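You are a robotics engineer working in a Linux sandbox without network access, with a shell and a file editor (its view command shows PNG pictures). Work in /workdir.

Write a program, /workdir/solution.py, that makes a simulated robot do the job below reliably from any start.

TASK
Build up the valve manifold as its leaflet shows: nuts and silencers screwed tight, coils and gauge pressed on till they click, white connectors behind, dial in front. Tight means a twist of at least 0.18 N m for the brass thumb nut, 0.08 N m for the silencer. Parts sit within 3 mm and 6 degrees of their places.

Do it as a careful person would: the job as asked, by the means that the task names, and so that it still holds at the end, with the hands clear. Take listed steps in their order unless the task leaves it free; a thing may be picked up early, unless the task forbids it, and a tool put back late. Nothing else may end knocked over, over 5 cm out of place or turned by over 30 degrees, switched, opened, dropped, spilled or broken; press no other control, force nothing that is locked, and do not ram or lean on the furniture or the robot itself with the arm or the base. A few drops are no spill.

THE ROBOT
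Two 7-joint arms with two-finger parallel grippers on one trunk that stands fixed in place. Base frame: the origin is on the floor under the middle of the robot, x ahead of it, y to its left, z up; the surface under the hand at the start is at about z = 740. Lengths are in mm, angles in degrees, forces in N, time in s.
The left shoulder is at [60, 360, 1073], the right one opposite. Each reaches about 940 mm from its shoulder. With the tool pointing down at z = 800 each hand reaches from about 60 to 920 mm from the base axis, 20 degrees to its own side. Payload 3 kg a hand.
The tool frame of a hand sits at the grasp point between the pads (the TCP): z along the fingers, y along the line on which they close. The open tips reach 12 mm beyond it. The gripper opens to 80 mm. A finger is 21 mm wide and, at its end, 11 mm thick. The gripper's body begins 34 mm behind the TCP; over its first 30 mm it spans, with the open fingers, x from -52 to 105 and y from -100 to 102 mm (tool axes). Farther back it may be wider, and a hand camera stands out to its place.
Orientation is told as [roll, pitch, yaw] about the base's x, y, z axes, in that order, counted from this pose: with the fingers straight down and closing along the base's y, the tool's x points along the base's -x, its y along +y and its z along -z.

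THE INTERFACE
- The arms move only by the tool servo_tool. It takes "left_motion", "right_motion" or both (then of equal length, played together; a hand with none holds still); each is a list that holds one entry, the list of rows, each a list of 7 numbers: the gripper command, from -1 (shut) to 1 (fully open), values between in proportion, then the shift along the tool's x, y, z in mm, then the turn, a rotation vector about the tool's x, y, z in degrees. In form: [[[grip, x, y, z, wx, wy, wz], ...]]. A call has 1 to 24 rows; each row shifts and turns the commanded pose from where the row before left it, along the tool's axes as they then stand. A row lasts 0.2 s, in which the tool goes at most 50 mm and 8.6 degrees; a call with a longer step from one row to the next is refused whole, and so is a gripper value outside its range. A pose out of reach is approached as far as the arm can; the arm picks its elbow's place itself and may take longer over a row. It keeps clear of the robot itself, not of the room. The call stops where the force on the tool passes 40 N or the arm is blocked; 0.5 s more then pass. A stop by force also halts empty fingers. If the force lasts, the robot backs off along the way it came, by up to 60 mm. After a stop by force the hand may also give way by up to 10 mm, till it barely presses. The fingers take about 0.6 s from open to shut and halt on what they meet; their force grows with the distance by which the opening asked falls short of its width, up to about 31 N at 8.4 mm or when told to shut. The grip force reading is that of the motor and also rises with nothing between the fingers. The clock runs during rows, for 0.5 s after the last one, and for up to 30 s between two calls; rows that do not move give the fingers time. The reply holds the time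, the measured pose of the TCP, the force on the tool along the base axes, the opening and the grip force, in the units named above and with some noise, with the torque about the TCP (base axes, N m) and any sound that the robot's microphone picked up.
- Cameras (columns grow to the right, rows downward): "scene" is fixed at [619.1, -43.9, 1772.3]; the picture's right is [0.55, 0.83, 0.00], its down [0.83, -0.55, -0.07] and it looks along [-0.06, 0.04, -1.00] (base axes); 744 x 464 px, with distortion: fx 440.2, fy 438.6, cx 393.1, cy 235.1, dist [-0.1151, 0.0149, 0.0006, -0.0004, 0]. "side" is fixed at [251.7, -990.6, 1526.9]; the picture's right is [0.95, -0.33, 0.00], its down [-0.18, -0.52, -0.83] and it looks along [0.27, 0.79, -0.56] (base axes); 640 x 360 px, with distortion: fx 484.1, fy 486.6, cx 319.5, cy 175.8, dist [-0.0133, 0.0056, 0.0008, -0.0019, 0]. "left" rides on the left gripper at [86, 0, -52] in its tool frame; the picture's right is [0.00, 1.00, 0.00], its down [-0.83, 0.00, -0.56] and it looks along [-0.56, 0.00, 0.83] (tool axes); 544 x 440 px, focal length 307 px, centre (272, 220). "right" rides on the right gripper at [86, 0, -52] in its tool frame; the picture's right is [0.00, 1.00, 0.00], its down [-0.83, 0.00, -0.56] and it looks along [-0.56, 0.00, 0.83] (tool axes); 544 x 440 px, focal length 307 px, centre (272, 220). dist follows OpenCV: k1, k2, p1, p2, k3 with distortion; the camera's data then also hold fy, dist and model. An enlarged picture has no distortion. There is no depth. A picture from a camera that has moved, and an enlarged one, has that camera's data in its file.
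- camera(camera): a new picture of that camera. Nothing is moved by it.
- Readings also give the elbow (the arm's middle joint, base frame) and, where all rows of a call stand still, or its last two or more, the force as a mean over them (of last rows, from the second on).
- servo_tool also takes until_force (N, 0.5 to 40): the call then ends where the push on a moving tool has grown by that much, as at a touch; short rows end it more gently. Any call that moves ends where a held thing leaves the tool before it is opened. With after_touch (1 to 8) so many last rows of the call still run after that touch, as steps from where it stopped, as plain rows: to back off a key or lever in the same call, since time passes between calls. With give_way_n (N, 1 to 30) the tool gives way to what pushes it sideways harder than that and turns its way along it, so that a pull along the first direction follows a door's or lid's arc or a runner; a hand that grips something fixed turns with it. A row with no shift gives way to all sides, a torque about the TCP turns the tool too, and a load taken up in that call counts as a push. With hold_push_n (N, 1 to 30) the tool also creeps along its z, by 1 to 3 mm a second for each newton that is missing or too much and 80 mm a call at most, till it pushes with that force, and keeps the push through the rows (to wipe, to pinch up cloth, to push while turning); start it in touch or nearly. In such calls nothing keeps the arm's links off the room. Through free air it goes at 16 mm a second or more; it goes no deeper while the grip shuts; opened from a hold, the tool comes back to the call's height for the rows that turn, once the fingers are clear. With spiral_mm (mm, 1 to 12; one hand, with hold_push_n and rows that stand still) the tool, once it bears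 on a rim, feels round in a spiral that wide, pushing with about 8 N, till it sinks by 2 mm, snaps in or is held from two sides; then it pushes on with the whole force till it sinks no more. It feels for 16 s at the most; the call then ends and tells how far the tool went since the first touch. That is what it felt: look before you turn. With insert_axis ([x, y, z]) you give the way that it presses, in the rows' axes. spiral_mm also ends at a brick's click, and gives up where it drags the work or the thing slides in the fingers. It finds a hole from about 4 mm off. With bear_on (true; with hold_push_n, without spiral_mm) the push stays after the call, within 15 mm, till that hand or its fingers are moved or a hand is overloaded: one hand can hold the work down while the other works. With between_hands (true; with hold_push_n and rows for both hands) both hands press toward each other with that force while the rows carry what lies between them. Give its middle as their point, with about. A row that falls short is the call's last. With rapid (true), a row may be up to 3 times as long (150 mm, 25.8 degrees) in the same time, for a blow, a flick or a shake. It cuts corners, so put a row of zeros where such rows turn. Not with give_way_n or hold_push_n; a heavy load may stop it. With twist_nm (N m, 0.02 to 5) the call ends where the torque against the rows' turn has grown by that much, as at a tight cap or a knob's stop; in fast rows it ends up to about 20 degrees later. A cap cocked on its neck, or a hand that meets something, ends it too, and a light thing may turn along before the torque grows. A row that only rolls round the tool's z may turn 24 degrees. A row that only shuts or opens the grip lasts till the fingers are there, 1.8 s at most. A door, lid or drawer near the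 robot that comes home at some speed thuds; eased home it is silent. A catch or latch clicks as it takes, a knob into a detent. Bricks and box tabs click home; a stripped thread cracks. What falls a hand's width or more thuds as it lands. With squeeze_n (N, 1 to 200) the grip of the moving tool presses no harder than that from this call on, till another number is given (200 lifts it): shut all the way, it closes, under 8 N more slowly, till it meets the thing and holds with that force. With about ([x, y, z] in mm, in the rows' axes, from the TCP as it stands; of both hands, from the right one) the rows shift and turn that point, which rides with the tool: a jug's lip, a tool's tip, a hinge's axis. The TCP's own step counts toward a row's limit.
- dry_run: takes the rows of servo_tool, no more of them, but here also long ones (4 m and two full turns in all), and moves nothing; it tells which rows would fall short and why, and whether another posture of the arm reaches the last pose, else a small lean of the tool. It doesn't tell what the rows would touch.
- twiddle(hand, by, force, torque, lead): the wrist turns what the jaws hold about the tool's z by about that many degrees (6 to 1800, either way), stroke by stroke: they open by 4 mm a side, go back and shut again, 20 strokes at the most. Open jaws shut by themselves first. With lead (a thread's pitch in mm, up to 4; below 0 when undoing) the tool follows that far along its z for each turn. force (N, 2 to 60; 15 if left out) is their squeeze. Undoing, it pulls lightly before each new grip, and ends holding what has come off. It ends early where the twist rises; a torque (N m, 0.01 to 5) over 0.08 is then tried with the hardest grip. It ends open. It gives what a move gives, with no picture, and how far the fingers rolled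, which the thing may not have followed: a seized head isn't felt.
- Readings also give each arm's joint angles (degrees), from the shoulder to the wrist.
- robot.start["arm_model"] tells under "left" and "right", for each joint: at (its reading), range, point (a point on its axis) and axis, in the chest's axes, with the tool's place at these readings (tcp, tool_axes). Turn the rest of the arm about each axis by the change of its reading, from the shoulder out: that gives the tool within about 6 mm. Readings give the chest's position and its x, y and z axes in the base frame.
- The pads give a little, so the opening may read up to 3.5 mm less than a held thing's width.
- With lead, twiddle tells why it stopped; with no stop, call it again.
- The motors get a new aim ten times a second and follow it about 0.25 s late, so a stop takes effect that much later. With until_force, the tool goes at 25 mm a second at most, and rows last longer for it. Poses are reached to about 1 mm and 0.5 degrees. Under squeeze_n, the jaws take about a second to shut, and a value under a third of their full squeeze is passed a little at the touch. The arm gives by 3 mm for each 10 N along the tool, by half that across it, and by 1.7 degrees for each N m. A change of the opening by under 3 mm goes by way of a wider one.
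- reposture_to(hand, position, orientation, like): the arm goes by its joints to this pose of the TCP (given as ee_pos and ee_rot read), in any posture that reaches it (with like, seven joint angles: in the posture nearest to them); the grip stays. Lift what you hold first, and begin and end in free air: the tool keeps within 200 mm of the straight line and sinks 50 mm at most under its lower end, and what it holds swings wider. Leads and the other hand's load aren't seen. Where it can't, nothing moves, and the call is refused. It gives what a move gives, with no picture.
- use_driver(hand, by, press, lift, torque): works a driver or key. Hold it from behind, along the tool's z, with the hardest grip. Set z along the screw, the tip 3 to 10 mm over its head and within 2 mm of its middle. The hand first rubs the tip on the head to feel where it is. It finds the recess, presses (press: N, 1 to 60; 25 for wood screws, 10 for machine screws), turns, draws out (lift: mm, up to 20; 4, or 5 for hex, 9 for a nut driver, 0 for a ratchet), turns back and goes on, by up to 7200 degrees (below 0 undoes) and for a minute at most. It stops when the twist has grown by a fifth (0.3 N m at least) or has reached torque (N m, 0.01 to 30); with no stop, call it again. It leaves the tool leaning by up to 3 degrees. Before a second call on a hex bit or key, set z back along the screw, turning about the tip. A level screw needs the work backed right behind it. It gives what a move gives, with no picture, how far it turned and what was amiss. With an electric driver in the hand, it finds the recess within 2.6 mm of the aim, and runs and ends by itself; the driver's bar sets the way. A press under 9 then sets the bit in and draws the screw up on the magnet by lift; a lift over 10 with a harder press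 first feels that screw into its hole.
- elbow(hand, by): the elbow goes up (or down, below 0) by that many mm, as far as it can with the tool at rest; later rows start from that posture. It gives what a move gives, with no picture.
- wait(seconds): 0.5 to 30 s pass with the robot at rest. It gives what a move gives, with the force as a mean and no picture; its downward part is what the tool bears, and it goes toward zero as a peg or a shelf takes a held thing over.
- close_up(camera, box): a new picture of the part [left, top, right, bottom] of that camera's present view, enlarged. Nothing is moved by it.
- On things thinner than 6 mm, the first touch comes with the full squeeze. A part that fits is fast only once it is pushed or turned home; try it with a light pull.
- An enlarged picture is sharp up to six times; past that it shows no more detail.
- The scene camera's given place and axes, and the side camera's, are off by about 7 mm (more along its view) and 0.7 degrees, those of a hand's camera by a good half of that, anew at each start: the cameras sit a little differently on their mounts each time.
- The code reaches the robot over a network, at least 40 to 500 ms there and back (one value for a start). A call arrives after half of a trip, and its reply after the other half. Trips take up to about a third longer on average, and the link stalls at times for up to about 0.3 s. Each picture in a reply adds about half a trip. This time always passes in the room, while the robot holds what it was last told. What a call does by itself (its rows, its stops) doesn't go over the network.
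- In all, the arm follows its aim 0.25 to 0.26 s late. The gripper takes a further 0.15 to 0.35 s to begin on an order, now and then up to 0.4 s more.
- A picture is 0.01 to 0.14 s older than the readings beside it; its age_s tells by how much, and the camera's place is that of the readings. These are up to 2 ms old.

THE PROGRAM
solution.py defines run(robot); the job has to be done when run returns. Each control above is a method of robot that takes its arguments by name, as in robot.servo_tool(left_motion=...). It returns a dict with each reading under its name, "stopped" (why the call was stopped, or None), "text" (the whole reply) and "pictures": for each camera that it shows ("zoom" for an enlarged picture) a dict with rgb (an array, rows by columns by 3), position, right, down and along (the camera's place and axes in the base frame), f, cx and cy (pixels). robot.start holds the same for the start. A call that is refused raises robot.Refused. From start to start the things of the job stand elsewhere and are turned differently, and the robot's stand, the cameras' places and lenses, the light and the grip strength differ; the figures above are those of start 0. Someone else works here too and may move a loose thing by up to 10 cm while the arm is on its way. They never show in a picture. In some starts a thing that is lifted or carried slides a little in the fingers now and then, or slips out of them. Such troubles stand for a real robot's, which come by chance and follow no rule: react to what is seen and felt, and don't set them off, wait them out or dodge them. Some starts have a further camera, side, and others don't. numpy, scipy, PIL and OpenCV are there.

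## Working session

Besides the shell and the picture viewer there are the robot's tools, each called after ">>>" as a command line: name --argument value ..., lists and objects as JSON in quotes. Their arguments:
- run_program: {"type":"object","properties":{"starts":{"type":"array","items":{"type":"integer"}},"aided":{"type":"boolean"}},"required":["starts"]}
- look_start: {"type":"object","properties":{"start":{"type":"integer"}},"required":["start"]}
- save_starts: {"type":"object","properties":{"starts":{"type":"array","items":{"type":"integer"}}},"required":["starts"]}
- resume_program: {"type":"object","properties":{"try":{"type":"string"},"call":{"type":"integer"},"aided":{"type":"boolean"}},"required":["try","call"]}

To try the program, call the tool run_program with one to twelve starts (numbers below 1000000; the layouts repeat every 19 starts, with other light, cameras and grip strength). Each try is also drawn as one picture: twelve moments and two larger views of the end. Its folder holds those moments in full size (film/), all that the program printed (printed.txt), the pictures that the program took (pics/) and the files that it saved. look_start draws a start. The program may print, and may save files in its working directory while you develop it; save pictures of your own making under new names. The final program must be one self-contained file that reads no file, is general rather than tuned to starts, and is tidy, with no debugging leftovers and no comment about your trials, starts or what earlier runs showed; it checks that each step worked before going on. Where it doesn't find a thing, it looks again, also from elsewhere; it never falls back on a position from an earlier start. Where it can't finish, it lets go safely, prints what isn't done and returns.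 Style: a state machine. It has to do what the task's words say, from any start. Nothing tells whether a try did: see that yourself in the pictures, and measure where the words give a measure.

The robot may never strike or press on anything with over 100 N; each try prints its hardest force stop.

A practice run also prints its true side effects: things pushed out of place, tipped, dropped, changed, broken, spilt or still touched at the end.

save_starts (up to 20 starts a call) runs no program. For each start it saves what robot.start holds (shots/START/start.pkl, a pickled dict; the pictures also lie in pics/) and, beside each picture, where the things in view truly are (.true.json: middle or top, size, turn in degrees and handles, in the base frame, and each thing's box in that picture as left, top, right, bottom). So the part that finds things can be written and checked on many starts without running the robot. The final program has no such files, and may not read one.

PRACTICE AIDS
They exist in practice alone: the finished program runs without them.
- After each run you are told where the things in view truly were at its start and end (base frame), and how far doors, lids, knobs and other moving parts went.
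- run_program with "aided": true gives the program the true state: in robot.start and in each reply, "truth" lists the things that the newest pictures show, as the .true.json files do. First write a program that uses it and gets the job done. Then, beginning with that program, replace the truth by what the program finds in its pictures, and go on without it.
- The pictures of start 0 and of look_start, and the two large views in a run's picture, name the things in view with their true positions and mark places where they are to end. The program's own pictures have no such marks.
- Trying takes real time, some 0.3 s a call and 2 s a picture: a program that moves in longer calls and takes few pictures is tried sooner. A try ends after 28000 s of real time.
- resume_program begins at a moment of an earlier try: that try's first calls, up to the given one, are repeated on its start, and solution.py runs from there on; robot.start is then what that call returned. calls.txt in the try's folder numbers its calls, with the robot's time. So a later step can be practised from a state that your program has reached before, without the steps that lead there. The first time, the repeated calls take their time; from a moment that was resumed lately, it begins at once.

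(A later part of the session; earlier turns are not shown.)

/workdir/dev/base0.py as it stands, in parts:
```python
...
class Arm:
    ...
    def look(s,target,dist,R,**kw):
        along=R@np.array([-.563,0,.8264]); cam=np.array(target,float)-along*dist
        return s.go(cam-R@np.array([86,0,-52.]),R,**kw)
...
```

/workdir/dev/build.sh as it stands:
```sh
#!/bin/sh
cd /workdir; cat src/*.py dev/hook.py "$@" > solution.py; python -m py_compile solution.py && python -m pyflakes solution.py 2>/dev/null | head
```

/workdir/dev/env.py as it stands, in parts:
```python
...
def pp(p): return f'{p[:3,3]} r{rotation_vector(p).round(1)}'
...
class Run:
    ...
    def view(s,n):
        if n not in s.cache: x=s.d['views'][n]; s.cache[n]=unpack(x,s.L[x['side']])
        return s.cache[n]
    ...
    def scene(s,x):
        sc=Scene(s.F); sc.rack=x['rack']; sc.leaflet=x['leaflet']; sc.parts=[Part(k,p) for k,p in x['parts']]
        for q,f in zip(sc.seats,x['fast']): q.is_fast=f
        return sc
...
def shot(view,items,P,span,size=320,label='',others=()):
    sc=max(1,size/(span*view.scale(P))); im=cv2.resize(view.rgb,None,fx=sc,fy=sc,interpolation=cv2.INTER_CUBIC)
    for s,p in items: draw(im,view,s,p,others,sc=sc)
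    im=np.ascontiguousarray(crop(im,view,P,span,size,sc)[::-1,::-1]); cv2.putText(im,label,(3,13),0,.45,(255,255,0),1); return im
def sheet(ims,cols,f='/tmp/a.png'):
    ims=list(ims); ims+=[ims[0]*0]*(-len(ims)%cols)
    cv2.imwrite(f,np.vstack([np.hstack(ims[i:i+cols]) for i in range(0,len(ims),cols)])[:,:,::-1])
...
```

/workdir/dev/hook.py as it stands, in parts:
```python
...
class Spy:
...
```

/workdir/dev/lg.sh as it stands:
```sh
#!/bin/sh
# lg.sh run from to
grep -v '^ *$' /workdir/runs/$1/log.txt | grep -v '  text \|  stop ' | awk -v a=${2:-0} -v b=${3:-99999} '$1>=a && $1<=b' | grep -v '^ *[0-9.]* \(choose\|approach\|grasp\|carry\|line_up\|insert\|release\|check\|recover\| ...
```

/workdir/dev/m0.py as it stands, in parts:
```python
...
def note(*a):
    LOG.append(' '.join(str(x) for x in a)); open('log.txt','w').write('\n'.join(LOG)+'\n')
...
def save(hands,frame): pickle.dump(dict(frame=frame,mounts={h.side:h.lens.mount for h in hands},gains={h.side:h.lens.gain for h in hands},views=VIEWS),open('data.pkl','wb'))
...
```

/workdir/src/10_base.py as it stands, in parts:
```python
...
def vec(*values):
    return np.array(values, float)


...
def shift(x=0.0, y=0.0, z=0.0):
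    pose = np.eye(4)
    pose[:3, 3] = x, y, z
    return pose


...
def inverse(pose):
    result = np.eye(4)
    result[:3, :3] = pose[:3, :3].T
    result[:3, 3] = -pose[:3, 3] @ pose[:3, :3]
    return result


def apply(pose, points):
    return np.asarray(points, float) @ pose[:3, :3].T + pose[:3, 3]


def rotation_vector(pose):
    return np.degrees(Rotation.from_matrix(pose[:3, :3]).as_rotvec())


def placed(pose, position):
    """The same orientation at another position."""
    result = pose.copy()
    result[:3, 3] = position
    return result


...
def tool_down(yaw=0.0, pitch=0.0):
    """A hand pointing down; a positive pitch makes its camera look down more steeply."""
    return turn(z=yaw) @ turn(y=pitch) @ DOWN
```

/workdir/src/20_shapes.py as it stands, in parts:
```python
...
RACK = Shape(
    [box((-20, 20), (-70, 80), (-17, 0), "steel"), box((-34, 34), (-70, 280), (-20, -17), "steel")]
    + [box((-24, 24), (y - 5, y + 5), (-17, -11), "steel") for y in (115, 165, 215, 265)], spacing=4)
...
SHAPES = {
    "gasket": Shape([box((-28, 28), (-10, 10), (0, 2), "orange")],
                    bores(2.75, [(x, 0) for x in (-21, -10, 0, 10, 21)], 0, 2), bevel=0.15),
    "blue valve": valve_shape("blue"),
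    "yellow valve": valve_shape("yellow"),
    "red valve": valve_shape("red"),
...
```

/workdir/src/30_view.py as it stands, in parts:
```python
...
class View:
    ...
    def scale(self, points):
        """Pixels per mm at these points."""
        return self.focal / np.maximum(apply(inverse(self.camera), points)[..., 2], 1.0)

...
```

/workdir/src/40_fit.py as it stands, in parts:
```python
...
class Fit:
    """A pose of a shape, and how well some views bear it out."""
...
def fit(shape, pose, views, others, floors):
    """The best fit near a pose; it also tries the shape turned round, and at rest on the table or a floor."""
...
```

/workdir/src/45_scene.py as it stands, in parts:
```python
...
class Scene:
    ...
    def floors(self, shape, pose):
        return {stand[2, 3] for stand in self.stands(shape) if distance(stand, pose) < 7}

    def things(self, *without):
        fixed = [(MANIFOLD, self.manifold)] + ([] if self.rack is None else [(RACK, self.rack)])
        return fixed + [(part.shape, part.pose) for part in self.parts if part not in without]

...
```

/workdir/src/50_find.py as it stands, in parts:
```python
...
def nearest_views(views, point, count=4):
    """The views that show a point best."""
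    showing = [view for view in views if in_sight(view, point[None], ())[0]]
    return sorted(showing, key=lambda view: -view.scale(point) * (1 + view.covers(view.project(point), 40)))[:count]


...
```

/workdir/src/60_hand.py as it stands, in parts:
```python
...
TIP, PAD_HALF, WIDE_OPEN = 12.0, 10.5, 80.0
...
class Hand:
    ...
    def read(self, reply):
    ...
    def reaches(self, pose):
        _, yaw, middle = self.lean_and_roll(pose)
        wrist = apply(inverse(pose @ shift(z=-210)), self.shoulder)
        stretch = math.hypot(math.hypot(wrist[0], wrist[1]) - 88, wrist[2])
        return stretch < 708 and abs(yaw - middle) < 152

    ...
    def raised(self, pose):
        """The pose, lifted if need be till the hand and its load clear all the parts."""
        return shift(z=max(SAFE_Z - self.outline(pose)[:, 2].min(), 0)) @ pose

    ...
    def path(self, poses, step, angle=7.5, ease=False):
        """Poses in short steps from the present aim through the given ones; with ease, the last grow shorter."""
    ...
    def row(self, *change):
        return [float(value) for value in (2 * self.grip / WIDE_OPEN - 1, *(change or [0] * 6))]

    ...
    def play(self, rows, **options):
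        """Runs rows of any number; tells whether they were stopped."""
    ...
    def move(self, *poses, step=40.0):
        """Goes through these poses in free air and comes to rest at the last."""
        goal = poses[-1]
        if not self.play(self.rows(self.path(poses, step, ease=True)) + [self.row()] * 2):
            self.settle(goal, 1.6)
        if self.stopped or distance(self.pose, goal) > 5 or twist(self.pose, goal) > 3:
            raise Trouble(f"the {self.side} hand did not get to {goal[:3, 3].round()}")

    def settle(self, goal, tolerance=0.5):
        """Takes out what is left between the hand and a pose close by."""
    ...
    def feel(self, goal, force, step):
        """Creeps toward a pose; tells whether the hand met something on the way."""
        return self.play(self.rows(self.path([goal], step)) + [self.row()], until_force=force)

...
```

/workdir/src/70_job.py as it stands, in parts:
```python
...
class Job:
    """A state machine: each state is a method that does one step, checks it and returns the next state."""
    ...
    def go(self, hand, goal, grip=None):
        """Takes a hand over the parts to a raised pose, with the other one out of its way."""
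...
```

```bash
cd /workdir; dev/lg.sh 021_start6 0 120 | grep 'found\|stock'; dev/lg.sh 021_start19 1000 2200 | grep -v 'grip 0\|feel 3\|SUBJ\|held\|cost' | head -60
```

```text
 103.1 found blue valve [ 827.6 -318.7 761. ] tilt 0 yaw 1
 103.1 found yellow valve [ 830.7 -265.9 761. ] tilt 0 yaw -2
 103.1 found red valve [ 834.4 -206.8 761.7] tilt 3 yaw 0
 103.1 found block [625.3 227.6 752. ] tilt 0 yaw -173
 103.1 found gasket [588.4 -62.4 741. ] tilt 0 yaw -138
 103.1 found gasket [ 741.9 -108. 741. ] tilt 0 yaw 104
 103.1 found gasket [739.2 182.5 741. ] tilt 0 yaw 161
 103.1 found gasket [728.3 60.8 748.5] tilt 14 yaw -46
 103.1 found nut [659. 175.7 747.5] tilt 0 yaw 70
 103.1 found nut [ 632.1 -305.8 747.5] tilt 0 yaw -108
 103.1 found coil [ 737.1 -328.4 752. ] tilt 0 yaw -19
 103.1 found coil [ 755.6 -190.8 752. ] tilt 0 yaw 21
 103.1 found coil [ 746.4 -239.9 752. ] tilt 0 yaw 138
 103.1 found gauge [828.6 -35.7 780.9] tilt 0 yaw 0
 103.1 found silencer [833.5 -94.6 773.6] tilt 11 yaw 62
 103.1 found bar [744.3 54.7 744. ] tilt 0 yaw -171
 103.1 stock 16 rack True leaflet [222. -0. -32.] r[ 0. 18. -0.] cpu 43 v [11, 12, 13, 14, 15, 16, 17, 18]
1005.6 span left [ 68. -212.]
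1007.7 roll 0.1 False yaw 68.1 T 0.03 [ 0. -0.4 -0.2]
1014.9 roll 280.0 True yaw -160.7 T -0.04 [ 0.9 2. -0.2]
1014.9 tighten
1027.0 torque 0.003
1029.2 roll 2 False yaw 66.0 T 0.03 [ 3.1 -1.4 0.3]
1030.0 roll 2 False yaw 64.1 T 0.06 [ 3.7 -1.2 0. ]
1030.9 roll 2 False yaw 62.2 T 0.05 [ 3.9 -1. -0.4]
1031.7 roll 2 False yaw 60.2 T 0.01 [ 3.7 -0.3 0.5]
1032.5 roll 2 False yaw 58.1 T 0.04 [ 3.6 -2.1 0.2]
1033.3 roll 2 False yaw 56.3 T 0.13 [ 2.7 -2.1 -0.2]
1034.2 roll 2 False yaw 54.7 T 0.24 [ 3.9 -1.2 -0.2]
1038.3 torque 0.208
1039.1 roll 2 False yaw 52.7 T 0.37 [ 3.6 -1.8 0.6]
1043.2 torque 0.34
1084.1 feel 10 True miss [ -0.3 -0.6 -13.1] F [-0.7 -1.5 1.1] w 24.1
1084.1 TROUBLE carry the nut did not come along
1091.2 search
1105.0 found nut [594.2 88.5 810.1] tilt 1 yaw 5
1105.0 stock 17 rack True leaflet [236. -0. -32.] r[ 0. 18. -0.] cpu 2 v [85, 86, 87]
1134.4 feel 10 True miss [ -0. -0.3 -12.9] F [-1. 0.5 0. ] w 24.5
1134.4 TROUBLE carry the nut did not come along
1141.9 search
1155.5 found nut [594.3 88.5 810.2] tilt 1 yaw -91
1155.5 stock 17 rack True leaflet [236. -0. -32.] r[ 0. 18. -0.] cpu 2 v [90, 91, 92]
1183.3 feel 10 True miss [ 0.06 0.08 -12.84] F [-1.8 0.5 -0.7] w 24.6
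1183.3 TROUBLE carry the nut did not come along
1191.2 search
1206.4 also silencer [168.28 -45.91 -12.53] r[ 0. -0. -92.] d [-1.06 0.89 -0.01] 92.9 a 0.42 v [95, 96, 97]
1206.4 found nut [594.1 88.4 810.1] tilt 2 yaw -1
1206.4 stock 17 rack True leaflet [236. -0. -32.] r[ 0. 18. -0.] cpu 2 v [95, 96, 97]
1239.3 feel 10 True miss [ 0.07 0.19 -12.63] F [-0.3 0.6 0.2] w 23.9
1239.3 TROUBLE carry the nut did not come along
1246.8 search
1258.0 also silencer [168.56 -46.42 -12.53] r[ 0. -0. -97.] d [ 0.28 -0.51 -0. ] 5.0 a 0.41 v [100, 101, 102]
1258.0 found nut [594.2 88.3 810.2] tilt 1 yaw 88
1258.0 stock 17 rack True leaflet [236. -0. -32.] r[ 0. 18. -0.] cpu 2 v [100, 101, 102]
1258.0 finish
1266.7 END real 1773
```

```bash
cd /workdir; ls runs/020_start57 runs/019_start38 runs/018_start57; grep -h 'stroke\|tight\|hard' runs/020_start57/*.txt runs/020_start38/*.txt | grep -v '^ *[0-9]*[: ]*servo' | cut -c1-150 | head -70; dev/lg.sh 021_start19 860 1016 | cut -c1-120
```

```text
runs/018_start57:
calls.txt
film.png
log.txt
printed.txt
solution.py

runs/019_start38:
calls.txt
data.pkl
film.png
log.txt
printed.txt
solution.py

runs/020_start57:
calls.txt
data.pkl
film.png
log.txt
printed.txt
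solution.py
state_10nut.pkl
state_11coil.pkl
state_14gaug.pkl
state_15sile.pkl
state_5yell.pkl
15sile stroke 0 total 0 z 3.71 0.1 t ['t: 302.5']
15sile stroke 1 total 290 z 3.65 0.1 t ['t: 317.4']
15sile stroke 2 total 580 z 2.91 0.1 t ['t: 331.4']
15sile stroke 3 total 870 z 2.18 0.13 t ['t: 345.5']
15sile hard 22.0 [ 0.01 -0.01  0.06]
15sile tight -9.7 [-0.03  0.02  0.11] [-0.1 -0.1  0.4] []
15sile tight -14.7 [0.02 0.   0.1 ] [ 0.5 -0.8  2.5] []
15sile tight -19.5 [0.03 0.   0.23] [ 1.7  2.5 -0.4] []
n2 stroke 0 total 0 z 6.21 0.62 t ['t: 402.9']
n2 stroke 1 total 290 z 5.39 0.63 t ['t: 416.9']
n2 stroke 2 total 580 z 4.1 0.62 t ['t: 429.1']
n2 stroke 3 total 870 z 3.69 0.62 t ['t: 443.2']
n2 stroke 4 total 1160 z 2.69 0.62 t ['t: 456.2']
n2 stroke 5 total 1451 z 2.12 0.62 t ['t: 469.8']
n2 stroke 6 total 1740 z 1.38 0.61 t ['t: 483.6']
n2 stroke 7 total 2031 z 0.47 0.62 t ['t: 495.9']
n2 hard 22.3 [-0.02  0.    0.  ]
n2 tight 64.5 [ 0.   -0.01  0.08] [ 0.  -0.9  2.8] []
n2 tight 59.6 [0.05 0.02 0.04] [1.6 2.2 0.1] []
n2 tight 54.6 [-0.01  0.03  0.05] [-0.2 -0.1 -0.1] []
n2 tight 49.2 [ 0.    0.01 -0.08] [-0.9 -1.1 -0.1] []
n2 tight 44.6 [-0.03 -0.02  0.17] [ 1.1  1.2 -0.1] []
n2 tight 39.5 [ 0.   -0.03  0.15] [0.  0.3 0.4] []
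n2 tight 34.7 [-0.01 -0.01  0.25] [ 0.4 -0.1  0.3] []
n2 tight 29.7 [0.03 0.02 0.13] [-0.1  0.8 -0.3] []
n2 tight 24.9 [ 0.01 -0.01  0.19] [-0.4 -0.6 -0.8] []
n2 tight 19.7 [0.   0.01 0.09] [-0.3  0.1  0. ] []
n2 tight 14.7 [0.02 0.   0.07] [ 0.7  0.4 -0.5] []
n2 tight 9.4 [0.01 0.05 0.04] [-0.7 -0.9  0.4] []
n2 tight 4.5 [-0.03  0.01  0.02] [-0.2  0.1  0. ] []
n2 tight -0.3 [-0.02 -0.05  0.19] [-0.9  0.3  0.4] []
15sile stroke 0 total 0 z 3.7 0.11 t ['t: 331.8']
15sile stroke 1 total 290 z 3.18 0.1 t ['t: 345.5']
15sile stroke 2 total 580 z 1.79 0.12 t ['t: 359.0']
15sile stroke 3 total 870 z 2.44 0.09 t ['t: 372.5']
15sile hard 28.7 [-0.01 -0.01  0.03]
15sile tight -8.8 [-0.06 -0.03  0.13] [ 0.3 -0.6 -0.4] []
n2 stroke 0 total 0 z 6.11 0.64 t ['t: 432.6']
n2 stroke 1 total 290 z 5.22 0.63 t ['t: 446.2']
n2 stroke 2 total 580 z 3.85 0.62 t ['t: 460.0']
n2 stroke 3 total 871 z 3.42 0.63 t ['t: 474.0']
n2 stroke 4 total 1161 z 2.81 0.64 t ['t: 486.4']
n2 stroke 5 total 1451 z 1.99 0.63 t ['t: 501.4']
n2 stroke 6 total 1742 z 1.38 0.61 t ['t: 515.3']
n2 stroke 7 total 2032 z 0.34 0.62 t ['t: 530.0']
n2 hard 28.3 [0.   0.02 0.01]
n2 tight 43.0 [ 0.01 -0.02  0.14] [-0.5  1.3 -0.1] []
n2 tight 37.9 [0.01 0.01 0.27] [0.3 0.5 0.3] []
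 863.5 roll 280.0 False yaw -212.5 T 0.03 [ 5. -6.1 0.8]
 872.3 grip 0 {'squeeze_n': 12} -> 25.1 8.3 [1. 0. 0.6]
 876.0 roll 280.0 False yaw -212.6 T -0.02 [ 5.2 -3.6 0.1]
 885.5 grip 0 {'squeeze_n': 12} -> 25.1 11.3 [1.3 0.1 0.3]
 889.1 roll 280.0 False yaw -212.6 T 0.01 [ 2. -6. -0.4]
 899.7 grip 0 {'squeeze_n': 12} -> 25.1 10.4 [ 4.1 -0.9 0.3]
 903.4 roll 280.0 False yaw -212.7 T 0.01 [ 1.7 -3. 0.7]
 913.2 grip 0 {'squeeze_n': 12} -> 25.1 9.7 [-0.2 -0.3 -0.4]
 916.9 roll 280.0 False yaw -212.4 T -0.02 [-0.7 -0.3 0.4]
 926.6 grip 0 {'squeeze_n': 12} -> 25.2 9.7 [ 1.8 0.5 -0.4]
 930.4 roll 280.0 False yaw -212.5 T -0.01 [ 2.2 -5.6 -0.1]
 941.0 grip 0 {'squeeze_n': 12} -> 25.4 10.8 [ 3. -1.6 -0.7]
 945.1 roll 280.0 False yaw -212.4 T -0.01 [ 1. -2.7 0.1]
 954.2 grip 0 {'squeeze_n': 12} -> 25.1 10.2 [ 0.5 -0.6 -0.5]
 958.2 roll 280.0 False yaw -212.6 T 0.03 [-0.7 -4.1 2.8]
 968.0 grip 0 {'squeeze_n': 12} -> 25.1 10.1 [ 0.1 -0.5 0.2]
 972.8 roll 280.0 False yaw -212.1 T 0.02 [ 0.7 -4.1 -0.3]
 972.8 TROUBLE stroke the nut does not come home
 978.9 search
 989.9 stock 17 rack True leaflet [236. -0. -32.] r[ 0. 18. -0.] cpu 0 v [78, 79, 80]
 989.9 start_screwing
1005.6 span left [ 68. -212.]
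1007.7 roll 0.1 False yaw 68.1 T 0.03 [ 0. -0.4 -0.2]
1009.9 grip 0 {'squeeze_n': 12} -> 24.9 9.1 [ 1.6 -0.8 0.5]
1014.9 roll 280.0 True yaw -160.7 T -0.04 [ 0.9 2. -0.2]
1014.9 tighten
```

```bash
cd /workdir; dev/lg.sh 021_start6 1230 1640 | grep -v 'also' | head -48; grep 'silencer' runs/021_start6/log.txt | tr -s ' ' | cut -c1-150 | head -12
```

```text
1230.9 stock 17 rack True leaflet [222. -0. -32.] r[ 0. 18. -0.] cpu 8 v [86, 87, 88]
1230.9 7 red valve right cost 9.8 w 20 30 G [-28.05 0. 31.14] r[173.9 0. 46.6] lean 30 30 out cpu 7.1
1258.1 SUBJ red valve [ 175.46 -158.39 -32.06] r[ 0. -0. -0.1] d [ 0.29 -0.33 0.1 ] 0.1 a 0.47 v [89, 90]
1258.1 7 red valve right cost 9.8 w 20 30 G [-28.05 0. 31.14] r[173.9 0. 46.6] lean 30 30 out cpu 4.1
1276.6 feel 3 False miss [ 0.57 0.25 -0.14] F [-0.2 -0.4 0.8] w 30.4
1278.6 grip 0 {'squeeze_n': 200} -> 19.1 33.6 [ 0.3 -0.1 -0.1]
1294.2 held d [ 0. -0.17 -0.2 ] r [-0. -0. -0.] a 0.55 v 91
1303.8 feel 4 False miss [0.01 0.53 1.62] F [ 0.4 -0.4 1.5] w 19.1
1303.8 at [0.14 0.52 0.23] r[-0.1 -0.2 0.1] 
1319.1 SUBJ red valve [ 0.5 -54.1 3.22] r[0.3 0.1 0.3] d [ 0.53 -0.19 1.22] 0.4 a 0.48 v [92, 93]
1319.1 8 bar left cost 4.8 w 18 28 G [ 0. 31.62 16.27] r[123.4 123.4 -8.1] lean 8 7 out cpu 2.7
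1345.3 SUBJ bar [ 83.14 103.26 -32.12] r[0. 0. 9.3] d [-0.54 -0.23 0.06] 179.9 a 0.42 v [94, 95]
1345.3 8 bar left cost 4.9 w 18 28 G [ 0. 31.62 16.27] r[123.4 123.4 -8.1] lean 7 7 out cpu 2.1
1360.0 feel 3 False miss [ 0.27 0.37 -0.01] F [ 0. -0.6 0.2] w 28.3
1361.9 grip 0 {'squeeze_n': 200} -> 17.4 32.8 [ 0.1 0.6 -0.1]
1376.7 held d [0.5 0.01 0.43] r [-0.1 0. 0.1] a 0.42 v 96
1386.3 feel 4 True miss [ 0.54 -1.63 21.66] F [-0.1 -0.1 0.7] w 17.4
1396.6 spiral [-15.42 -7.99 34.84] r[-5.8 -0.6 -0.2] [-0.5 -0.2 2.2]
1396.6 at [ 0.58 -7.99 8.84] r[-5.8 -0.6 -0.2] 
1398.5 feel 4 True miss [ -0.66 -5.93 -12.24] F [-0.7 -4.9 -0.1] w 17.4
1400.2 held d [-0.01 0.03 0.87] r [-1.1 0. -0.1] a 0.42 v 97
1409.8 feel 4 True miss [ 0.78 0.36 21.64] F [-1. 0.9 0.2] w 17.4
1427.4 spiral [-14.74 -1.76 45.39] r[-0.4 -0.5 -0.8] [0.9 1.7 5.2]
1427.4 at [ 1.26 -1.76 19.39] r[-0.4 -0.5 -0.8] 
1429.2 held d [ 0.01 -0.01 0.73] r [ 0.3 0. -0.1] a 0.4 v 98
1433.5 feel 4 True miss [ 0.21 -1.09 -1.18] F [-0.8 0. -0.2] w 17.4
1435.2 feel 4 True miss [ 0.21 -1.09 21.42] F [-0.9 -0.3 0. ] w 17.4
1452.7 spiral [-15.44 -3.72 45.37] r[-0.1 -0.1 -0.5] [1.1 0.3 5.4]
1452.7 at [ 0.56 -3.72 19.37] r[-0.1 -0.1 -0.5] 
1454.4 held d [0.04 0.02 0.78] r [-0. -0. 0.] a 0.4 v 99
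1454.4 TROUBLE line_up the bar can't be lined up
1454.4 put_back
1474.7 feel 3 True miss [-0.61 -0.33 1.58] F [-0.7 0.4 0.3] w 17.4
1482.4 search
1499.6 found bar [742.4 48. 744. ] tilt 0 yaw -170
1499.6 stock 17 rack True leaflet [222. -0. -32.] r[ 0. 18. -0.] cpu 5 v [100, 101, 102]
1499.6 8 bar left cost 5.9 w 18 28 G [ 0. 76.35 14.27] r[123.4 123.4 -8.1] lean 8 7 out cpu 7.8
1522.0 SUBJ bar [ 82.61 96.62 -31.52] r[0. 1.6 9.4] d [0.06 0.32 0.67] 179.8 a 0.53 v [103, 104]
1522.0 8 bar left cost 5.7 w 18 28 G [-0. 75. 15.] r[-127.3 -127.3 -0. ] lean 2 0 out cpu 6.2
1541.8 feel 3 False miss [ 0.12 -0.72 0.27] F [-0.5 0.3 0.4] w 27.4
1543.8 grip 0 {'squeeze_n': 200} -> 17.6 33.0 [-0.6 0.2 -0.1]
1557.2 held d [0.29 0.02 0.44] r [-0.4 0. 0. ] a 0.47 v 105
1564.6 feel 4 True miss [ 0.16 0.07 12.97] F [-0.3 1.2 -1.4] w 17.6
1582.8 spiral [-14.84 1.6 27.24] r[-1.6 0.5 -0.2] [-10.1 0.7 7.4]
1582.8 at [1.16 1.6 1.24] r[-1.6 0.5 -0.2] 
1600.0 SUBJ bar [-15.25 0.59 26.02] r[-0. -0. -0.1] d [0.75 0.6 0.02] 0.1 a 0.44 v [106, 107]
1600.0 9 nut left cost 0.0 w 25.4 35.4 G [-0. 0. 18.] r[180. 0. 0.] lean 0 0 out cpu 1.1
1614.3 SUBJ nut [ -0.49 225. -32.12] r[ 0. 0. -114.4] d [ 0.26 -0.22 0.02] 92.4 a 0.55 v [108, 109]
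 103.1 found silencer [833.5 -94.6 773.6] tilt 11 yaw 62
 528.3 also silencer [170.14 -47.67 -12.67] r[ -1. 0.8 152.6] d [-3.74 -1.16 -1.14] 91.8 a 0.44 v [36, 37, 38]
 528.3 found silencer [ 915. -349. 761.] tilt 74 yaw 101
 593.9 also silencer [169.7 -46.43 -12.66] r[ 0.9 -0.2 65.2] d [-0.25 0.9 0.02] 87.4 a 0.4 v [41, 42, 43]
 593.9 also silencer [ 264.61 -316.07 -19.5 ] r[-85.2 6.2 111.9] d [-1.26 -9.55 -3.88] 4.4 a 0.28 v [41, 42, 43]
 770.9 also silencer [ 263.39 -315.03 -16.52] r[-91.9 4.1 106.5] d [-1.65 1.14 1.61] 6.8 a 0.19 v [54, 55]
 978.7 also silencer [ 266.81 -307.87 -17.03] r[ -5.3 -80.2 -43.2] d [ 3.52 7.56 -0.98] 179.7 a 0.12 v [66, 67, 68]
1096.7 also silencer [169.93 -46.57 -12.6 ] r[ 0.5 0.4 -20.2] d [ 0.47 0.05 -0.15] 89.4 a 0.42 v [76, 77, 78]
1096.7 also silencer [ 267.27 -306.35 -16.75] r[ -3.6 -80. -41.8] d [0.25 1.12 0.32] 2.0 a 0.11 v [76, 77, 78]
2088.3 also silencer [168.47 -46.62 -11.97] r[ 0.5 0.4 159.9] d [-1.26 0.15 0.6 ] 179.3 a 0.38 v [128, 129, 130]
```

```bash
cd /workdir; dev/lg.sh 021_start19 0 140 | grep -v found | head -20;  grep -B3 -A3 'passed 40\|40 N' runs/021_start19/log.txt | tr -s ' ' | cut -c1-200 | head -20; dev/lg.sh 021_start16 100 2000 | grep 'TROUBLE\|cost\|SUBJ' | tail -22
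```

```text
 0.0 locate
 5.9 match 6.68
 5.9 calibrate
 28.1 adjust 6 [608.31 1.63 770.92] r[ 0. 0. -0.2] 1.472
 28.1 TROUBLE calibrate the pictures of the manifold disagree
 28.1 locate
 35.5 match 8.45
 35.5 calibrate
 58.5 adjust 6 [609.51 2.83 772.31] r[ 0. 0. -0.] 0.05
 88.2 adjust 12 [609.85 2.52 772.42] r[ 0. 0. -0.] 0.246
 88.2 survey
 117.6 stock 17 rack True leaflet [236. -0. -32.] r[ 0. 18. -0.] cpu 41 v [20, 21, 22, 23, 24, 25, 26, 27]
 117.6 0 gasket left cost 1.1 w 20 30 G [-0. 0. 12.] r[180. 0. 0.] lean 0 0 out cpu 2.3
 191.1 feel 4 True miss [-0.2 -0.06 2.75] F [ 0.8 -1. 1. ] w 18.7
 191.1 at [0.2 0.07 1.25] r[ 0.1 -0. 0. ] 
 191.1 release
 192.3 text ['stops so far: 1, the hardest at 40 N', 'stopped in row 1 (left hand): the force on the tool passed its limit at 40 N (the readings are from after the stop); the commanded pose is now the
 192.3 stop left stopped in row 1 (left hand): the force on the tool passed its limit a [ 0.7 -0.5 0.5]
 192.3 check
 195.2 text ['stops so far: 1, the hardest at 40 N']
 197.2 text ['stops so far: 1, the hardest at 40 N']
 199.9 text ['stops so far: 1, the hardest at 40 N']
 204.4 text ['stops so far: 1, the hardest at 40 N']
 204.4 SUBJ gasket [-0.11 54.11 -0.09] r[ 0. 0. -179.9] d [-0.11 0.11 -0.09] 0.1 a 0.74 v [31, 32]
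 204.4 choose
 204.4 1 gasket left cost 1.3 w 56 66 G [-0. -0. 12.] r[-127.3 127.3 0. ] lean 2 0 out cpu 1.9
 204.4 approach
 210.2 text ['stops so far: 1, the hardest at 40 N']
 214.2 text ['stops so far: 1, the hardest at 40 N']
 214.2 SUBJ gasket [ 94.2 109.56 -24.19] r[ -0.5 0.1 -20.7] d [ 0.57 -0.75 0.54] 1.2 a 0.73 v [33, 34]
 214.2 1 gasket left cost 1.3 w 56 66 G [-0. -0. 10.5] r[-127.3 127.3 0. ] lean 0 0 out cpu 1.5
 214.2 grasp
 217.6 text ['stops so far: 1, the hardest at 40 N']
 142.1 SUBJ gasket [ 86.54 241.28 -32.63] r[ 0. 0. 176.6] d [0.87 0.42 0.05] 179.9 a 0.65 v [21, 22]
 142.1 0 gasket left cost 1.1 w 20 30 G [ 6. 0. 12.] r[ 0. 180. 0.] lean 0 0 out cpu 0.9
 198.6 SUBJ gasket [ 0.29 54.95 -0.05] r[ -0. -0. 179.8] d [ 0.29 0.95 -0.05] 179.8 a 0.73 v [24, 25]
 198.6 1 gasket left cost 1.6 w 56 66 G [-0. 5. 12.] r[-127.3 -127.3 -0. ] lean 0 0 out cpu 3.0
 214.9 SUBJ gasket [-31.74 278.37 -32.54] r[ 0. 0. 177.8] d [0.98 0.59 0.1 ] 179.9 a 0.7 v [26, 27]
 214.9 1 gasket left cost 1.6 w 56 66 G [-0. 5. 12.] r[-127.3 -127.3 -0. ] lean 0 0 out cpu 1.2
 273.8 SUBJ gasket [ 0.41 18.23 -0. ] r[ 0. -0. 179.9] d [ 0.41 0.23 -0. ] 179.9 a 0.75 v [29, 30]
 273.8 2 gasket right cost 2.0 w 20 30 G [12. 0. 12.] r[ 0. 180. 0.] lean 0 0 out cpu 4.1
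 292.3 SUBJ gasket [ 92.58 -82.01 -31.87] r[ 0.1 0. -169.5] d [ 0.48 -0.25 0.76] 179.9 a 0.75 v [31, 32]
 292.3 2 gasket right cost 2.1 w 20 30 G [12. 0. 12.] r[ 0. 180. 0.] lean 0 0 out cpu 1.9
 347.0 SUBJ gasket [ 0.43 -17.78 0.16] r[ -0. -0. -179.8] d [0.43 0.23 0.16] 179.8 a 0.75 v [34, 35]
 347.0 3 gasket left cost 8.7 w 56 64.58921019665927 G [-0.69 10.33 11.54] r[ 134.1 -110.4 6.8] lean 10 8 ASIDE [ 82. 193. -32.65] r[ -0. -0. -135.] out cpu 44.3
 392.4 SUBJ gasket [-51.22 95.48 -25.26] r[ -2.6 1.5 -105.7] d [ 0.72 0.36 -0.82] 4.4 a 0.67 v [36, 37]
 392.4 3 gasket left cost 8.6 w 56 64.58921019665927 G [-0.69 10.33 11.54] r[ 134.1 -110.4 6.8] lean 5 8 ASIDE [ 82. 193. -32.65] r[ -0. -0. -135.] out [-6. 0. 1.5] cpu 12.7
 419.0 TROUBLE grasp the fingers missed the gasket
 484.4 3 bar left cost 10.6 w 18 22 G [-0. 56.43 17.31] r[-119.3 -119.3 -15.7] lean 15 15 ASIDE [ 98. 113. -32.65] r[ 0. -0. -0.] out cpu 73.3
 522.5 SUBJ bar [-62.68 -17.77 -32.15] r[ 0.1 -2.8 6.8] d [-0.07 0.08 1.17] 1.5 a 0.45 v [44, 45]
 522.5 3 bar left cost 9.7 w 18 22 G [-0. 56.43 17.31] r[-119.3 -119.3 -15.7] lean 15 15 ASIDE [ 98. 113. -32.65] r[ 0. -0. -0.] out cpu 13.8
```

```bash
cd /workdir; cat > dev/x2.py <<'E'
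def run(robot):
    try: probe(robot)
    except Exception: note('CRASH',traceback.format_exc())
    finally: save()
def err(h,g): return f'{(h.pose[:3,3]-g[:3,3]).round(1)}{rotation_vector(h.pose@inverse(g)).round(1)}'
def probe(robot):
    j=Job(Spy(robot)); JOB[0]=j; R,L=j.hands
    which=int(robot.start['left_ee_pos'][0]*10)
    if which==5841:
        h=L; R.move(R.park)
        def tr(name,near):
            h.look(); return [(t['centre'],t['yaw'],t['tilt']) for t in TRUTH[0] if name in t['name'] and np.linalg.norm(vec(*t['centre'][:2])-near)<75]
        for name,c,yaw,top,force,d in (('gasket',(566,214),-15,742,3,(0,35)),('gasket',(698,265),-6,742,8,(-35,0)),('gasket',(566,249),75,742,5,(25,0)),('bar',(668,-22),-15,748,5,(20,0))):
            P=placed(tool_down(yaw),(*c,top+TIP)); j.go(h,h.raised(P),0); note(name,'before',tr(name,c)); h.move(shift(z=6)@P,step=15)
            h.feel(shift(z=-4)@P,3,1.5); note('touch',err(h,P),h.force)
            rows=h.rows(h.path([shift(*d)@h.aim],3)); h.play([h.row()]*4+rows+[h.row()]*2,hold_push_n=force); note('dragged',err(h,P),h.force); h.aim=h.pose.copy()
            h.move(shift(z=20)@h.aim,step=10); h.move(h.raised(h.aim)); note(name,'after',tr(name,c))
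        return
    for h in j.hands:
      for x,y,yaw,pitch in ((610,0,0,0),(594,60*h.outward,90*h.outward,7),(620,-20,-90*h.outward,0),(780,200*h.outward,20,-15)):
        G=placed(tool_down(yaw,pitch),(x,y,880)); j.go(h,shift(20,10,60)@G)
        if not h.reaches(G): continue
        h.move(shift(z=16)@G); o=['moved '+err(h,shift(z=16)@G)]
        h.play([h.row()]*5); o.append('rest '+err(h,shift(z=16)@G))
        g=shift(z=10)@G; h.feel(g,4,4); o.append('feel '+err(h,g)); h.settle(g); o.append('settled '+err(h,g))
        for z in (8,4,0,-10): g=shift(z=z)@G; h.feel(g,4,1.5); o.append(f'{z} '+err(h,g))
        note('A',h.side,' | '.join(o)); h.move(shift(z=30)@G); o=[]
        g=shift(z=18)@G; h.feel(g,4,4); o.append('feel '+err(h,g))
        for z in (15,12,10):
            e=inverse(h.pose)@g; h.aim=h.aim@inverse(e); g=shift(z=z)@G; h.feel(g,4,1.5); o.append(f'c{z} '+err(h,g))
        for z in (8,4,0,-10): g=shift(z=z)@G; h.feel(g,4,1.5); o.append(f'{z} '+err(h,g))
        note('B',h.side,' | '.join(o))
E
dev/build.sh dev/x2.py
```

```text
(no output)
```

>>> run_program --starts '[0,1]' --aided true

```text
start 0: the program ran to its end; ended at 72 s after 38 calls; force stops 0; side effects: none; picture: runs/023_start0/film.png
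truly, at the start (base frame, mm): valve gasket middle [546.0, 146.0, 744.0], turned -58.0 degrees; valve gasket middle [698.0, 265.0, 741.0], turned 84.0 degrees; valve gasket middle [566.0, 214.0, 741.0], turned 75.0 degrees; valve gasket middle [704.0, 112.0, 749.0], turned 69.0 degrees; blue valve middle [799.0, -282.0, 761.0], turned -97.0 degrees; yellow valve middle [797.0, -227.0, 761.0], turned -69.0 degrees; red valve middle [765.0, -159.0, 761.0], turned -88.0 degrees; blanking block middle [557.0, -259.0, 752.0], turned -101.0 degrees; clamp bar middle [680.0, 23.0, 744.0], turned 75.0 degrees; solenoid coil middle [675.0, -149.0, 752.0], turned -84.0 degrees; solenoid coil middle [706.0, -211.0, 752.0], turned -71.0 degrees; solenoid coil middle [726.0, -256.0, 752.0], turned -103.0 degrees; brass thumb nut middle [640.0, 200.0, 747.0], turned -79.0 degrees; silencer middle [780.0, -45.0, 773.0], turned 0.0 degrees; brass thumb nut middle [647.0, -240.0, 747.0], turned 33.0 degrees; silencer middle [780.0, -97.0, 773.0], turned 0.0 degrees
truly, at the end (base frame, mm): valve gasket middle [546.0, 146.0, 744.0], turned -58.0 degrees; valve gasket middle [677.0, 266.0, 741.0], turned 84.0 degrees; valve gasket middle [584.0, 231.0, 741.0], turned 78.0 degrees; valve gasket middle [723.0, 111.0, 749.0], turned 69.0 degrees; blue valve middle [799.0, -282.0, 761.0], turned -97.0 degrees; yellow valve middle [797.0, -227.0, 761.0], turned -69.0 degrees; red valve middle [765.0, -159.0, 761.0], turned -88.0 degrees; blanking block middle [557.0, -259.0, 752.0], turned -101.0 degrees; clamp bar middle [700.0, 22.0, 744.0], turned 76.0 degrees; solenoid coil middle [675.0, -149.0, 752.0], turned -84.0 degrees; solenoid coil middle [706.0, -211.0, 752.0], turned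 -71.0 degrees; solenoid coil middle [726.0, -256.0, 752.0], turned -103.0 degrees; brass thumb nut middle [640.0, 200.0, 747.0], turned -79.0 degrees; silencer middle [780.0, -45.0, 773.0], turned 0.0 degrees; brass thumb nut middle [647.0, -240.0, 747.0], turned 33.0 degrees; silencer middle [780.0, -97.0, 773.0], turned 0.0 degrees

start 1: the program ran to its end; ended at 34 s after 19 calls; force stops 0; side effects: none; picture: runs/023_start1/film.png
truly, at the start (base frame, mm): valve gasket middle [536.0, 88.0, 741.0], turned -37.0 degrees; valve gasket middle [715.0, 249.0, 741.0], turned 101.0 degrees; valve gasket middle [687.0, 160.0, 741.0], turned 45.0 degrees; valve gasket middle [703.0, -68.0, 749.0], turned -128.0 degrees; blue valve middle [786.0, -262.0, 761.0], turned -99.0 degrees; yellow valve middle [775.0, -210.0, 761.0], turned -86.0 degrees; red valve middle [775.0, -165.0, 761.0], turned -92.0 degrees; blanking block middle [541.0, -85.0, 752.0], turned -147.0 degrees; clamp bar middle [699.0, 17.0, 744.0], turned -92.0 degrees; solenoid coil middle [703.0, -146.0, 752.0], turned -85.0 degrees; solenoid coil middle [674.0, -199.0, 752.0], turned -96.0 degrees; solenoid coil middle [656.0, -260.0, 752.0], turned -77.0 degrees; brass thumb nut middle [570.0, 200.0, 747.0], turned 63.0 degrees; silencer middle [780.0, -45.0, 773.0], turned 0.0 degrees; brass thumb nut middle [605.0, -264.0, 747.0], turned -15.0 degrees; silencer middle [776.0, -134.0, 758.0], turned 67.0 degrees
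truly, at the end (base frame, mm): valve gasket middle [536.0, 88.0, 741.0], turned -37.0 degrees; valve gasket middle [715.0, 249.0, 741.0], turned 101.0 degrees; valve gasket middle [687.0, 160.0, 741.0], turned 45.0 degrees; valve gasket middle [703.0, -68.0, 749.0], turned -128.0 degrees; blue valve middle [786.0, -262.0, 761.0], turned -99.0 degrees; yellow valve middle [775.0, -210.0, 761.0], turned -86.0 degrees; red valve middle [775.0, -165.0, 761.0], turned -92.0 degrees; blanking block middle [541.0, -85.0, 752.0], turned -147.0 degrees; clamp bar middle [699.0, 17.0, 744.0], turned -92.0 degrees; solenoid coil middle [703.0, -146.0, 752.0], turned -85.0 degrees; solenoid coil middle [674.0, -199.0, 752.0], turned -96.0 degrees; solenoid coil middle [656.0, -260.0, 752.0], turned -77.0 degrees; brass thumb nut middle [570.0, 200.0, 747.0], turned 63.0 degrees; silencer middle [780.0, -45.0, 773.0], turned 0.0 degrees; brass thumb nut middle [605.0, -264.0, 747.0], turned -15.0 degrees; silencer middle [776.0, -134.0, 758.0], turned 67.0 degrees
```

```bash
cd /workdir; dev/lg.sh 023_start0 | grep -v feel; W=600 dev/lg.sh 023_start1; tail -5 runs/023_start1/log.txt
```

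```text
 5.6 gasket before [([546.0, 146.0, 744.0], -58.0, 6), ([566.0, 214.0, 741.0], 75.0, 0)]
 10.6 touch [0. 0.2 0.6][ 0.1 -0.1 0.1] [-1. 0.5 -0.4]
 14.8 dragged [ 0.8 34.4 0.3][-0. -0.1 0.2] [-0.2 -0.7 1.9]
 18.9 gasket after [([546.0, 146.0, 744.0], -58.0, 6), ([568.0, 231.0, 741.0], 78.0, 0)]
 21.4 gasket before [([698.0, 265.0, 741.0], 84.0, 0)]
 26.2 touch [0.2 0. 0.4][ 0.1 0.2 -0.1] [ 0.2 0.2 -0.6]
 30.4 dragged [-31.1 0.8 0.5][ 0.1 -0.3 0. ] [3.8 0. 7.2]
 36.6 gasket after [([677.0, 266.0, 741.0], 84.0, 0)]
 40.5 gasket before [([568.0, 231.0, 741.0], 78.0, 0)]
 45.2 touch [-0.2 -0.3 0.3][-0.1 -0.2 -0. ] [ 0.9 0. -1. ]
 48.8 dragged [24.5 0.1 0.4][-0.1 -0.2 -0. ] [-2.1 0.5 3.3]
 53.9 gasket after [([584.0, 231.0, 741.0], 78.0, 0)]
 58.2 bar before [([680.0, 23.0, 744.0], 75.0, 0)]
 63.1 touch [ 0.4 -0.6 -0.1][ 0.1 -0. 0.2] [ 0.4 -0.8 0.4]
 66.3 dragged [20.5 -1.8 -0.2][0. 0. 0.1] [-1.8 1.2 5.2]
 72.1 bar after [([700.0, 22.0, 744.0], 76.0, 0)]
 13.8 feel 4 False miss [ 1. -0. 0.4] F [-0.2 -0.4 -0.1] w 79.8
 15.3 feel 4 False miss [ 0.5 -0.2 0.2] F [-0.3 -0.2 0.5] w 79.8
 16.8 feel 4 False miss [0.7 0. 0.8] F [-0.2 0.3 -0.1] w 79.8
 19.1 feel 4 False miss [0.9 0. 0.8] F [ 0.2 0. -0.2] w 79.8
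 19.1 A right moved [-0.9 -0. -0.3][0. 0. 0.] | rest [-0.9 -0. -0.3][0. 0. 0.] | feel [-0.9 -0.2 -0.2][0. 0. 0.] | settled [ 0.2 -0.1 -0.1][0. 0. 0.] | 8 [ 1. -0. 0.4][0. 0. 0.] | 4 [ 0.5 -0.2 0.2][0. 0. 0.] | 0 [0.7 0. 0.8][0. 0. 0.] | -10 [0.9 0. 0.8][0. 0. 0.]
 24.0 feel 4 False miss [ 0.6 -0.1 0.5] F [-1.2 0.3 0.3] w 79.8
 25.5 feel 4 False miss [-0.5 0.2 -1. ] F [-0.4 -0.5 -0.7] w 79.8
 26.6 feel 4 False miss [-0.5 0.2 1.2] F [-0.7 0.2 0.1] w 79.8
 28.0 feel 4 False miss [-0.5 0.1 0.9] F [-0.8 1.2 -0.2] w 79.8
 29.5 feel 4 False miss [-0.3 0.1 0.4] F [0.2 0.5 0.1] w 79.8
 31.1 feel 4 False miss [-0.5 0.2 1. ] F [-1.3 0.3 -0.3] w 79.8
 33.5 feel 4 False miss [-0.3 0.1 1.1] F [-0.3 0.2 0.7] w 79.8
 33.5 B right feel [ 0.6 -0.2 0.7][0. 0. 0.] | c15 [ 0.6 -0.1 0.5][0. 0. 0.] | c12 [-0.5 0.2 -1. ][0. 0. 0.] | c10 [-0.5 0.2 1.2][0. 0. 0.] | 8 [-0.5 0.1 0.9][0. 0. 0.] | 4 [-0.3 0.1 0.4][0. 0. 0.] | 0 [-0.5 0.2 1. ][0. 0. 0.] | -10 [-0.3 0.1 1.1][0. 0. 0.]
 33.5 CRASH Traceback (most recent call last):
                ~~~~~^^^^^^^^^^^^^^^^^^^^^^^^^
  File "solution.py", line 1221, in route
    raise Trouble(f"no way for the {hand.side} hand to {goal[:3, 3].round()}")
<run_path>.Trouble: no way for the right hand to [614. -50. 940.]
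```

```bash
cd /workdir; cat > /tmp/t.py <<'E'
exec(open('/workdir/dev/env.py').read())
R=Run('021_start6'); sn=[s for s in R.snaps if s['tag']=='stock']
x=sn[0]; sc=R.scene(x); V=[R.view(n) for n in x['views']]; print(pp(inverse(R.F)@sc.rack))
sc.parts=[p for p in sc.parts if p.kind!='silencer']; S=SHAPES['silencer']; ims=[]
for y in (-47,-99):
    P=R.F@shift(170,y,-12); ch=nearest_views(V,apply(P,S.centre)); 
    print([v.n if hasattr(v,'n') else round(float(v.scale(P[:3,3])),2) for v in ch],Fit(S,P,ch,sc.things()).agreement)
    r=fit(S,P,ch,sc.things(),sc.floors(S,P)); print(pp(inverse(R.F)@r.pose),r.agreement)
    ims+=[shot(v,[(S,P),(RACK,sc.rack)],P[:3,3],160,300) for v in ch]
V=[R.view(n) for n in (66,67,68,64)]
ims+=[shot(v,[(S,P)],P[:3,3],160,300) for v in V]
print(Fit(S,P,V[:3],sc.things()).agreement)
sheet(ims,4)
E
python /tmp/t.py
```

```text
[168.97 -47.66 -10.28] r[-0.1 -0.8 -0. ]
[0.98, 0.98, 0.95, 0.85] 0.443544372807252
[169.9  -47.43 -11.88] r[ 0.  -0.5  3.7] 0.46061023263474515
[0.98, 0.97, 0.95, 0.83] 0.4758344504534474
[168.82 -99.11 -10.25] r[  0.   -0.  -88.7] 0.4226163619912882
0.4206855685804549
```

View /tmp/a.png

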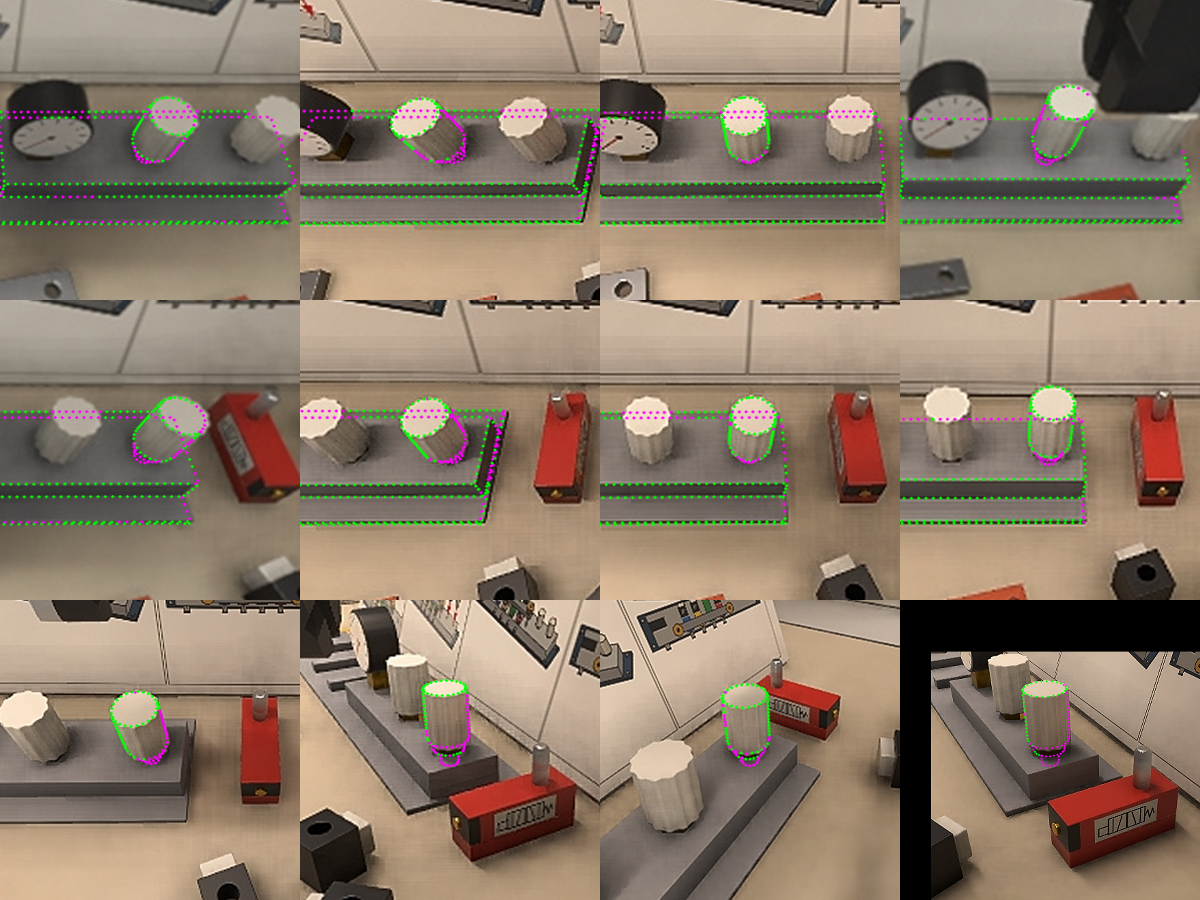

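```bash
cd /workdir; cat > dev/x2.py <<'E'
def run(robot):
    try: probe(robot)
    except Exception: note('CRASH',traceback.format_exc())
    finally: save()
def err(h,g): return f'{(h.pose[:3,3]-g[:3,3]).round(1)}{rotation_vector(h.pose@inverse(g)).round(1)}'
def probe(robot):
    j=Job(Spy(robot)); JOB[0]=j; R,L=j.hands; h=R
    G=placed(tool_down(20,30),(600,-100,1000)); j.go(h,G)
    try:
        h.play([h.row()]*5,hold_push_n=3,insert_axis=[float(v) for v in -h.pose[2,:3]]); note('axis',err(h,G))
    except robot.Refused as e: note(e)
    h.aim=h.pose.copy(); h.move(G); note(err(h,G))
    T=[]
    for i in range(12): h.play([h.row()]*2); T.append(h.torque)
    note('2rows',T,np.std(T)); T=[]
    for i in range(12): h.play([h.row()]*8); T.append(h.torque)
    note('8rows',T,np.std(T)); T=[]
    for i in range(12): h.read(robot.wait(seconds=1.5)); T.append(h.torque)
    note('wait',T,np.std(T))
    # dithered settling
    for h in j.hands:
      for x,y,yaw,pitch in ((610,0,0,0),(594,60*h.outward,-90*h.outward,7),(780,200*h.outward,20,-15)):
        G=placed(tool_down(yaw,pitch),(x,y,880)); j.go(h,shift(20,10,60)@G); o=[]
        for rep in range(2):
            h.move(shift(z=30)@G); g=shift(z=10)@G; h.feel(g,4,4); o.append('feel '+err(h,g))
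            for k in range(2):
                h.aim=h.pose.copy()
                path=[shift(*(a*vec(1,1,0)))@g for a in (1.8,1.8,-1.4,-1.4,1.0,1.0,-.7,-.7,.4,.4,0,0)]
                h.play(h.rows(path)); o.append('d '+err(h,g))
            for z in (8,4): g=shift(z=z)@G; h.feel(g,4,1.5); o.append(f'{z} '+err(h,g))
        note('C',h.side,' | '.join(o))
E
dev/build.sh dev/x2.py
```

```text
(no output)
```

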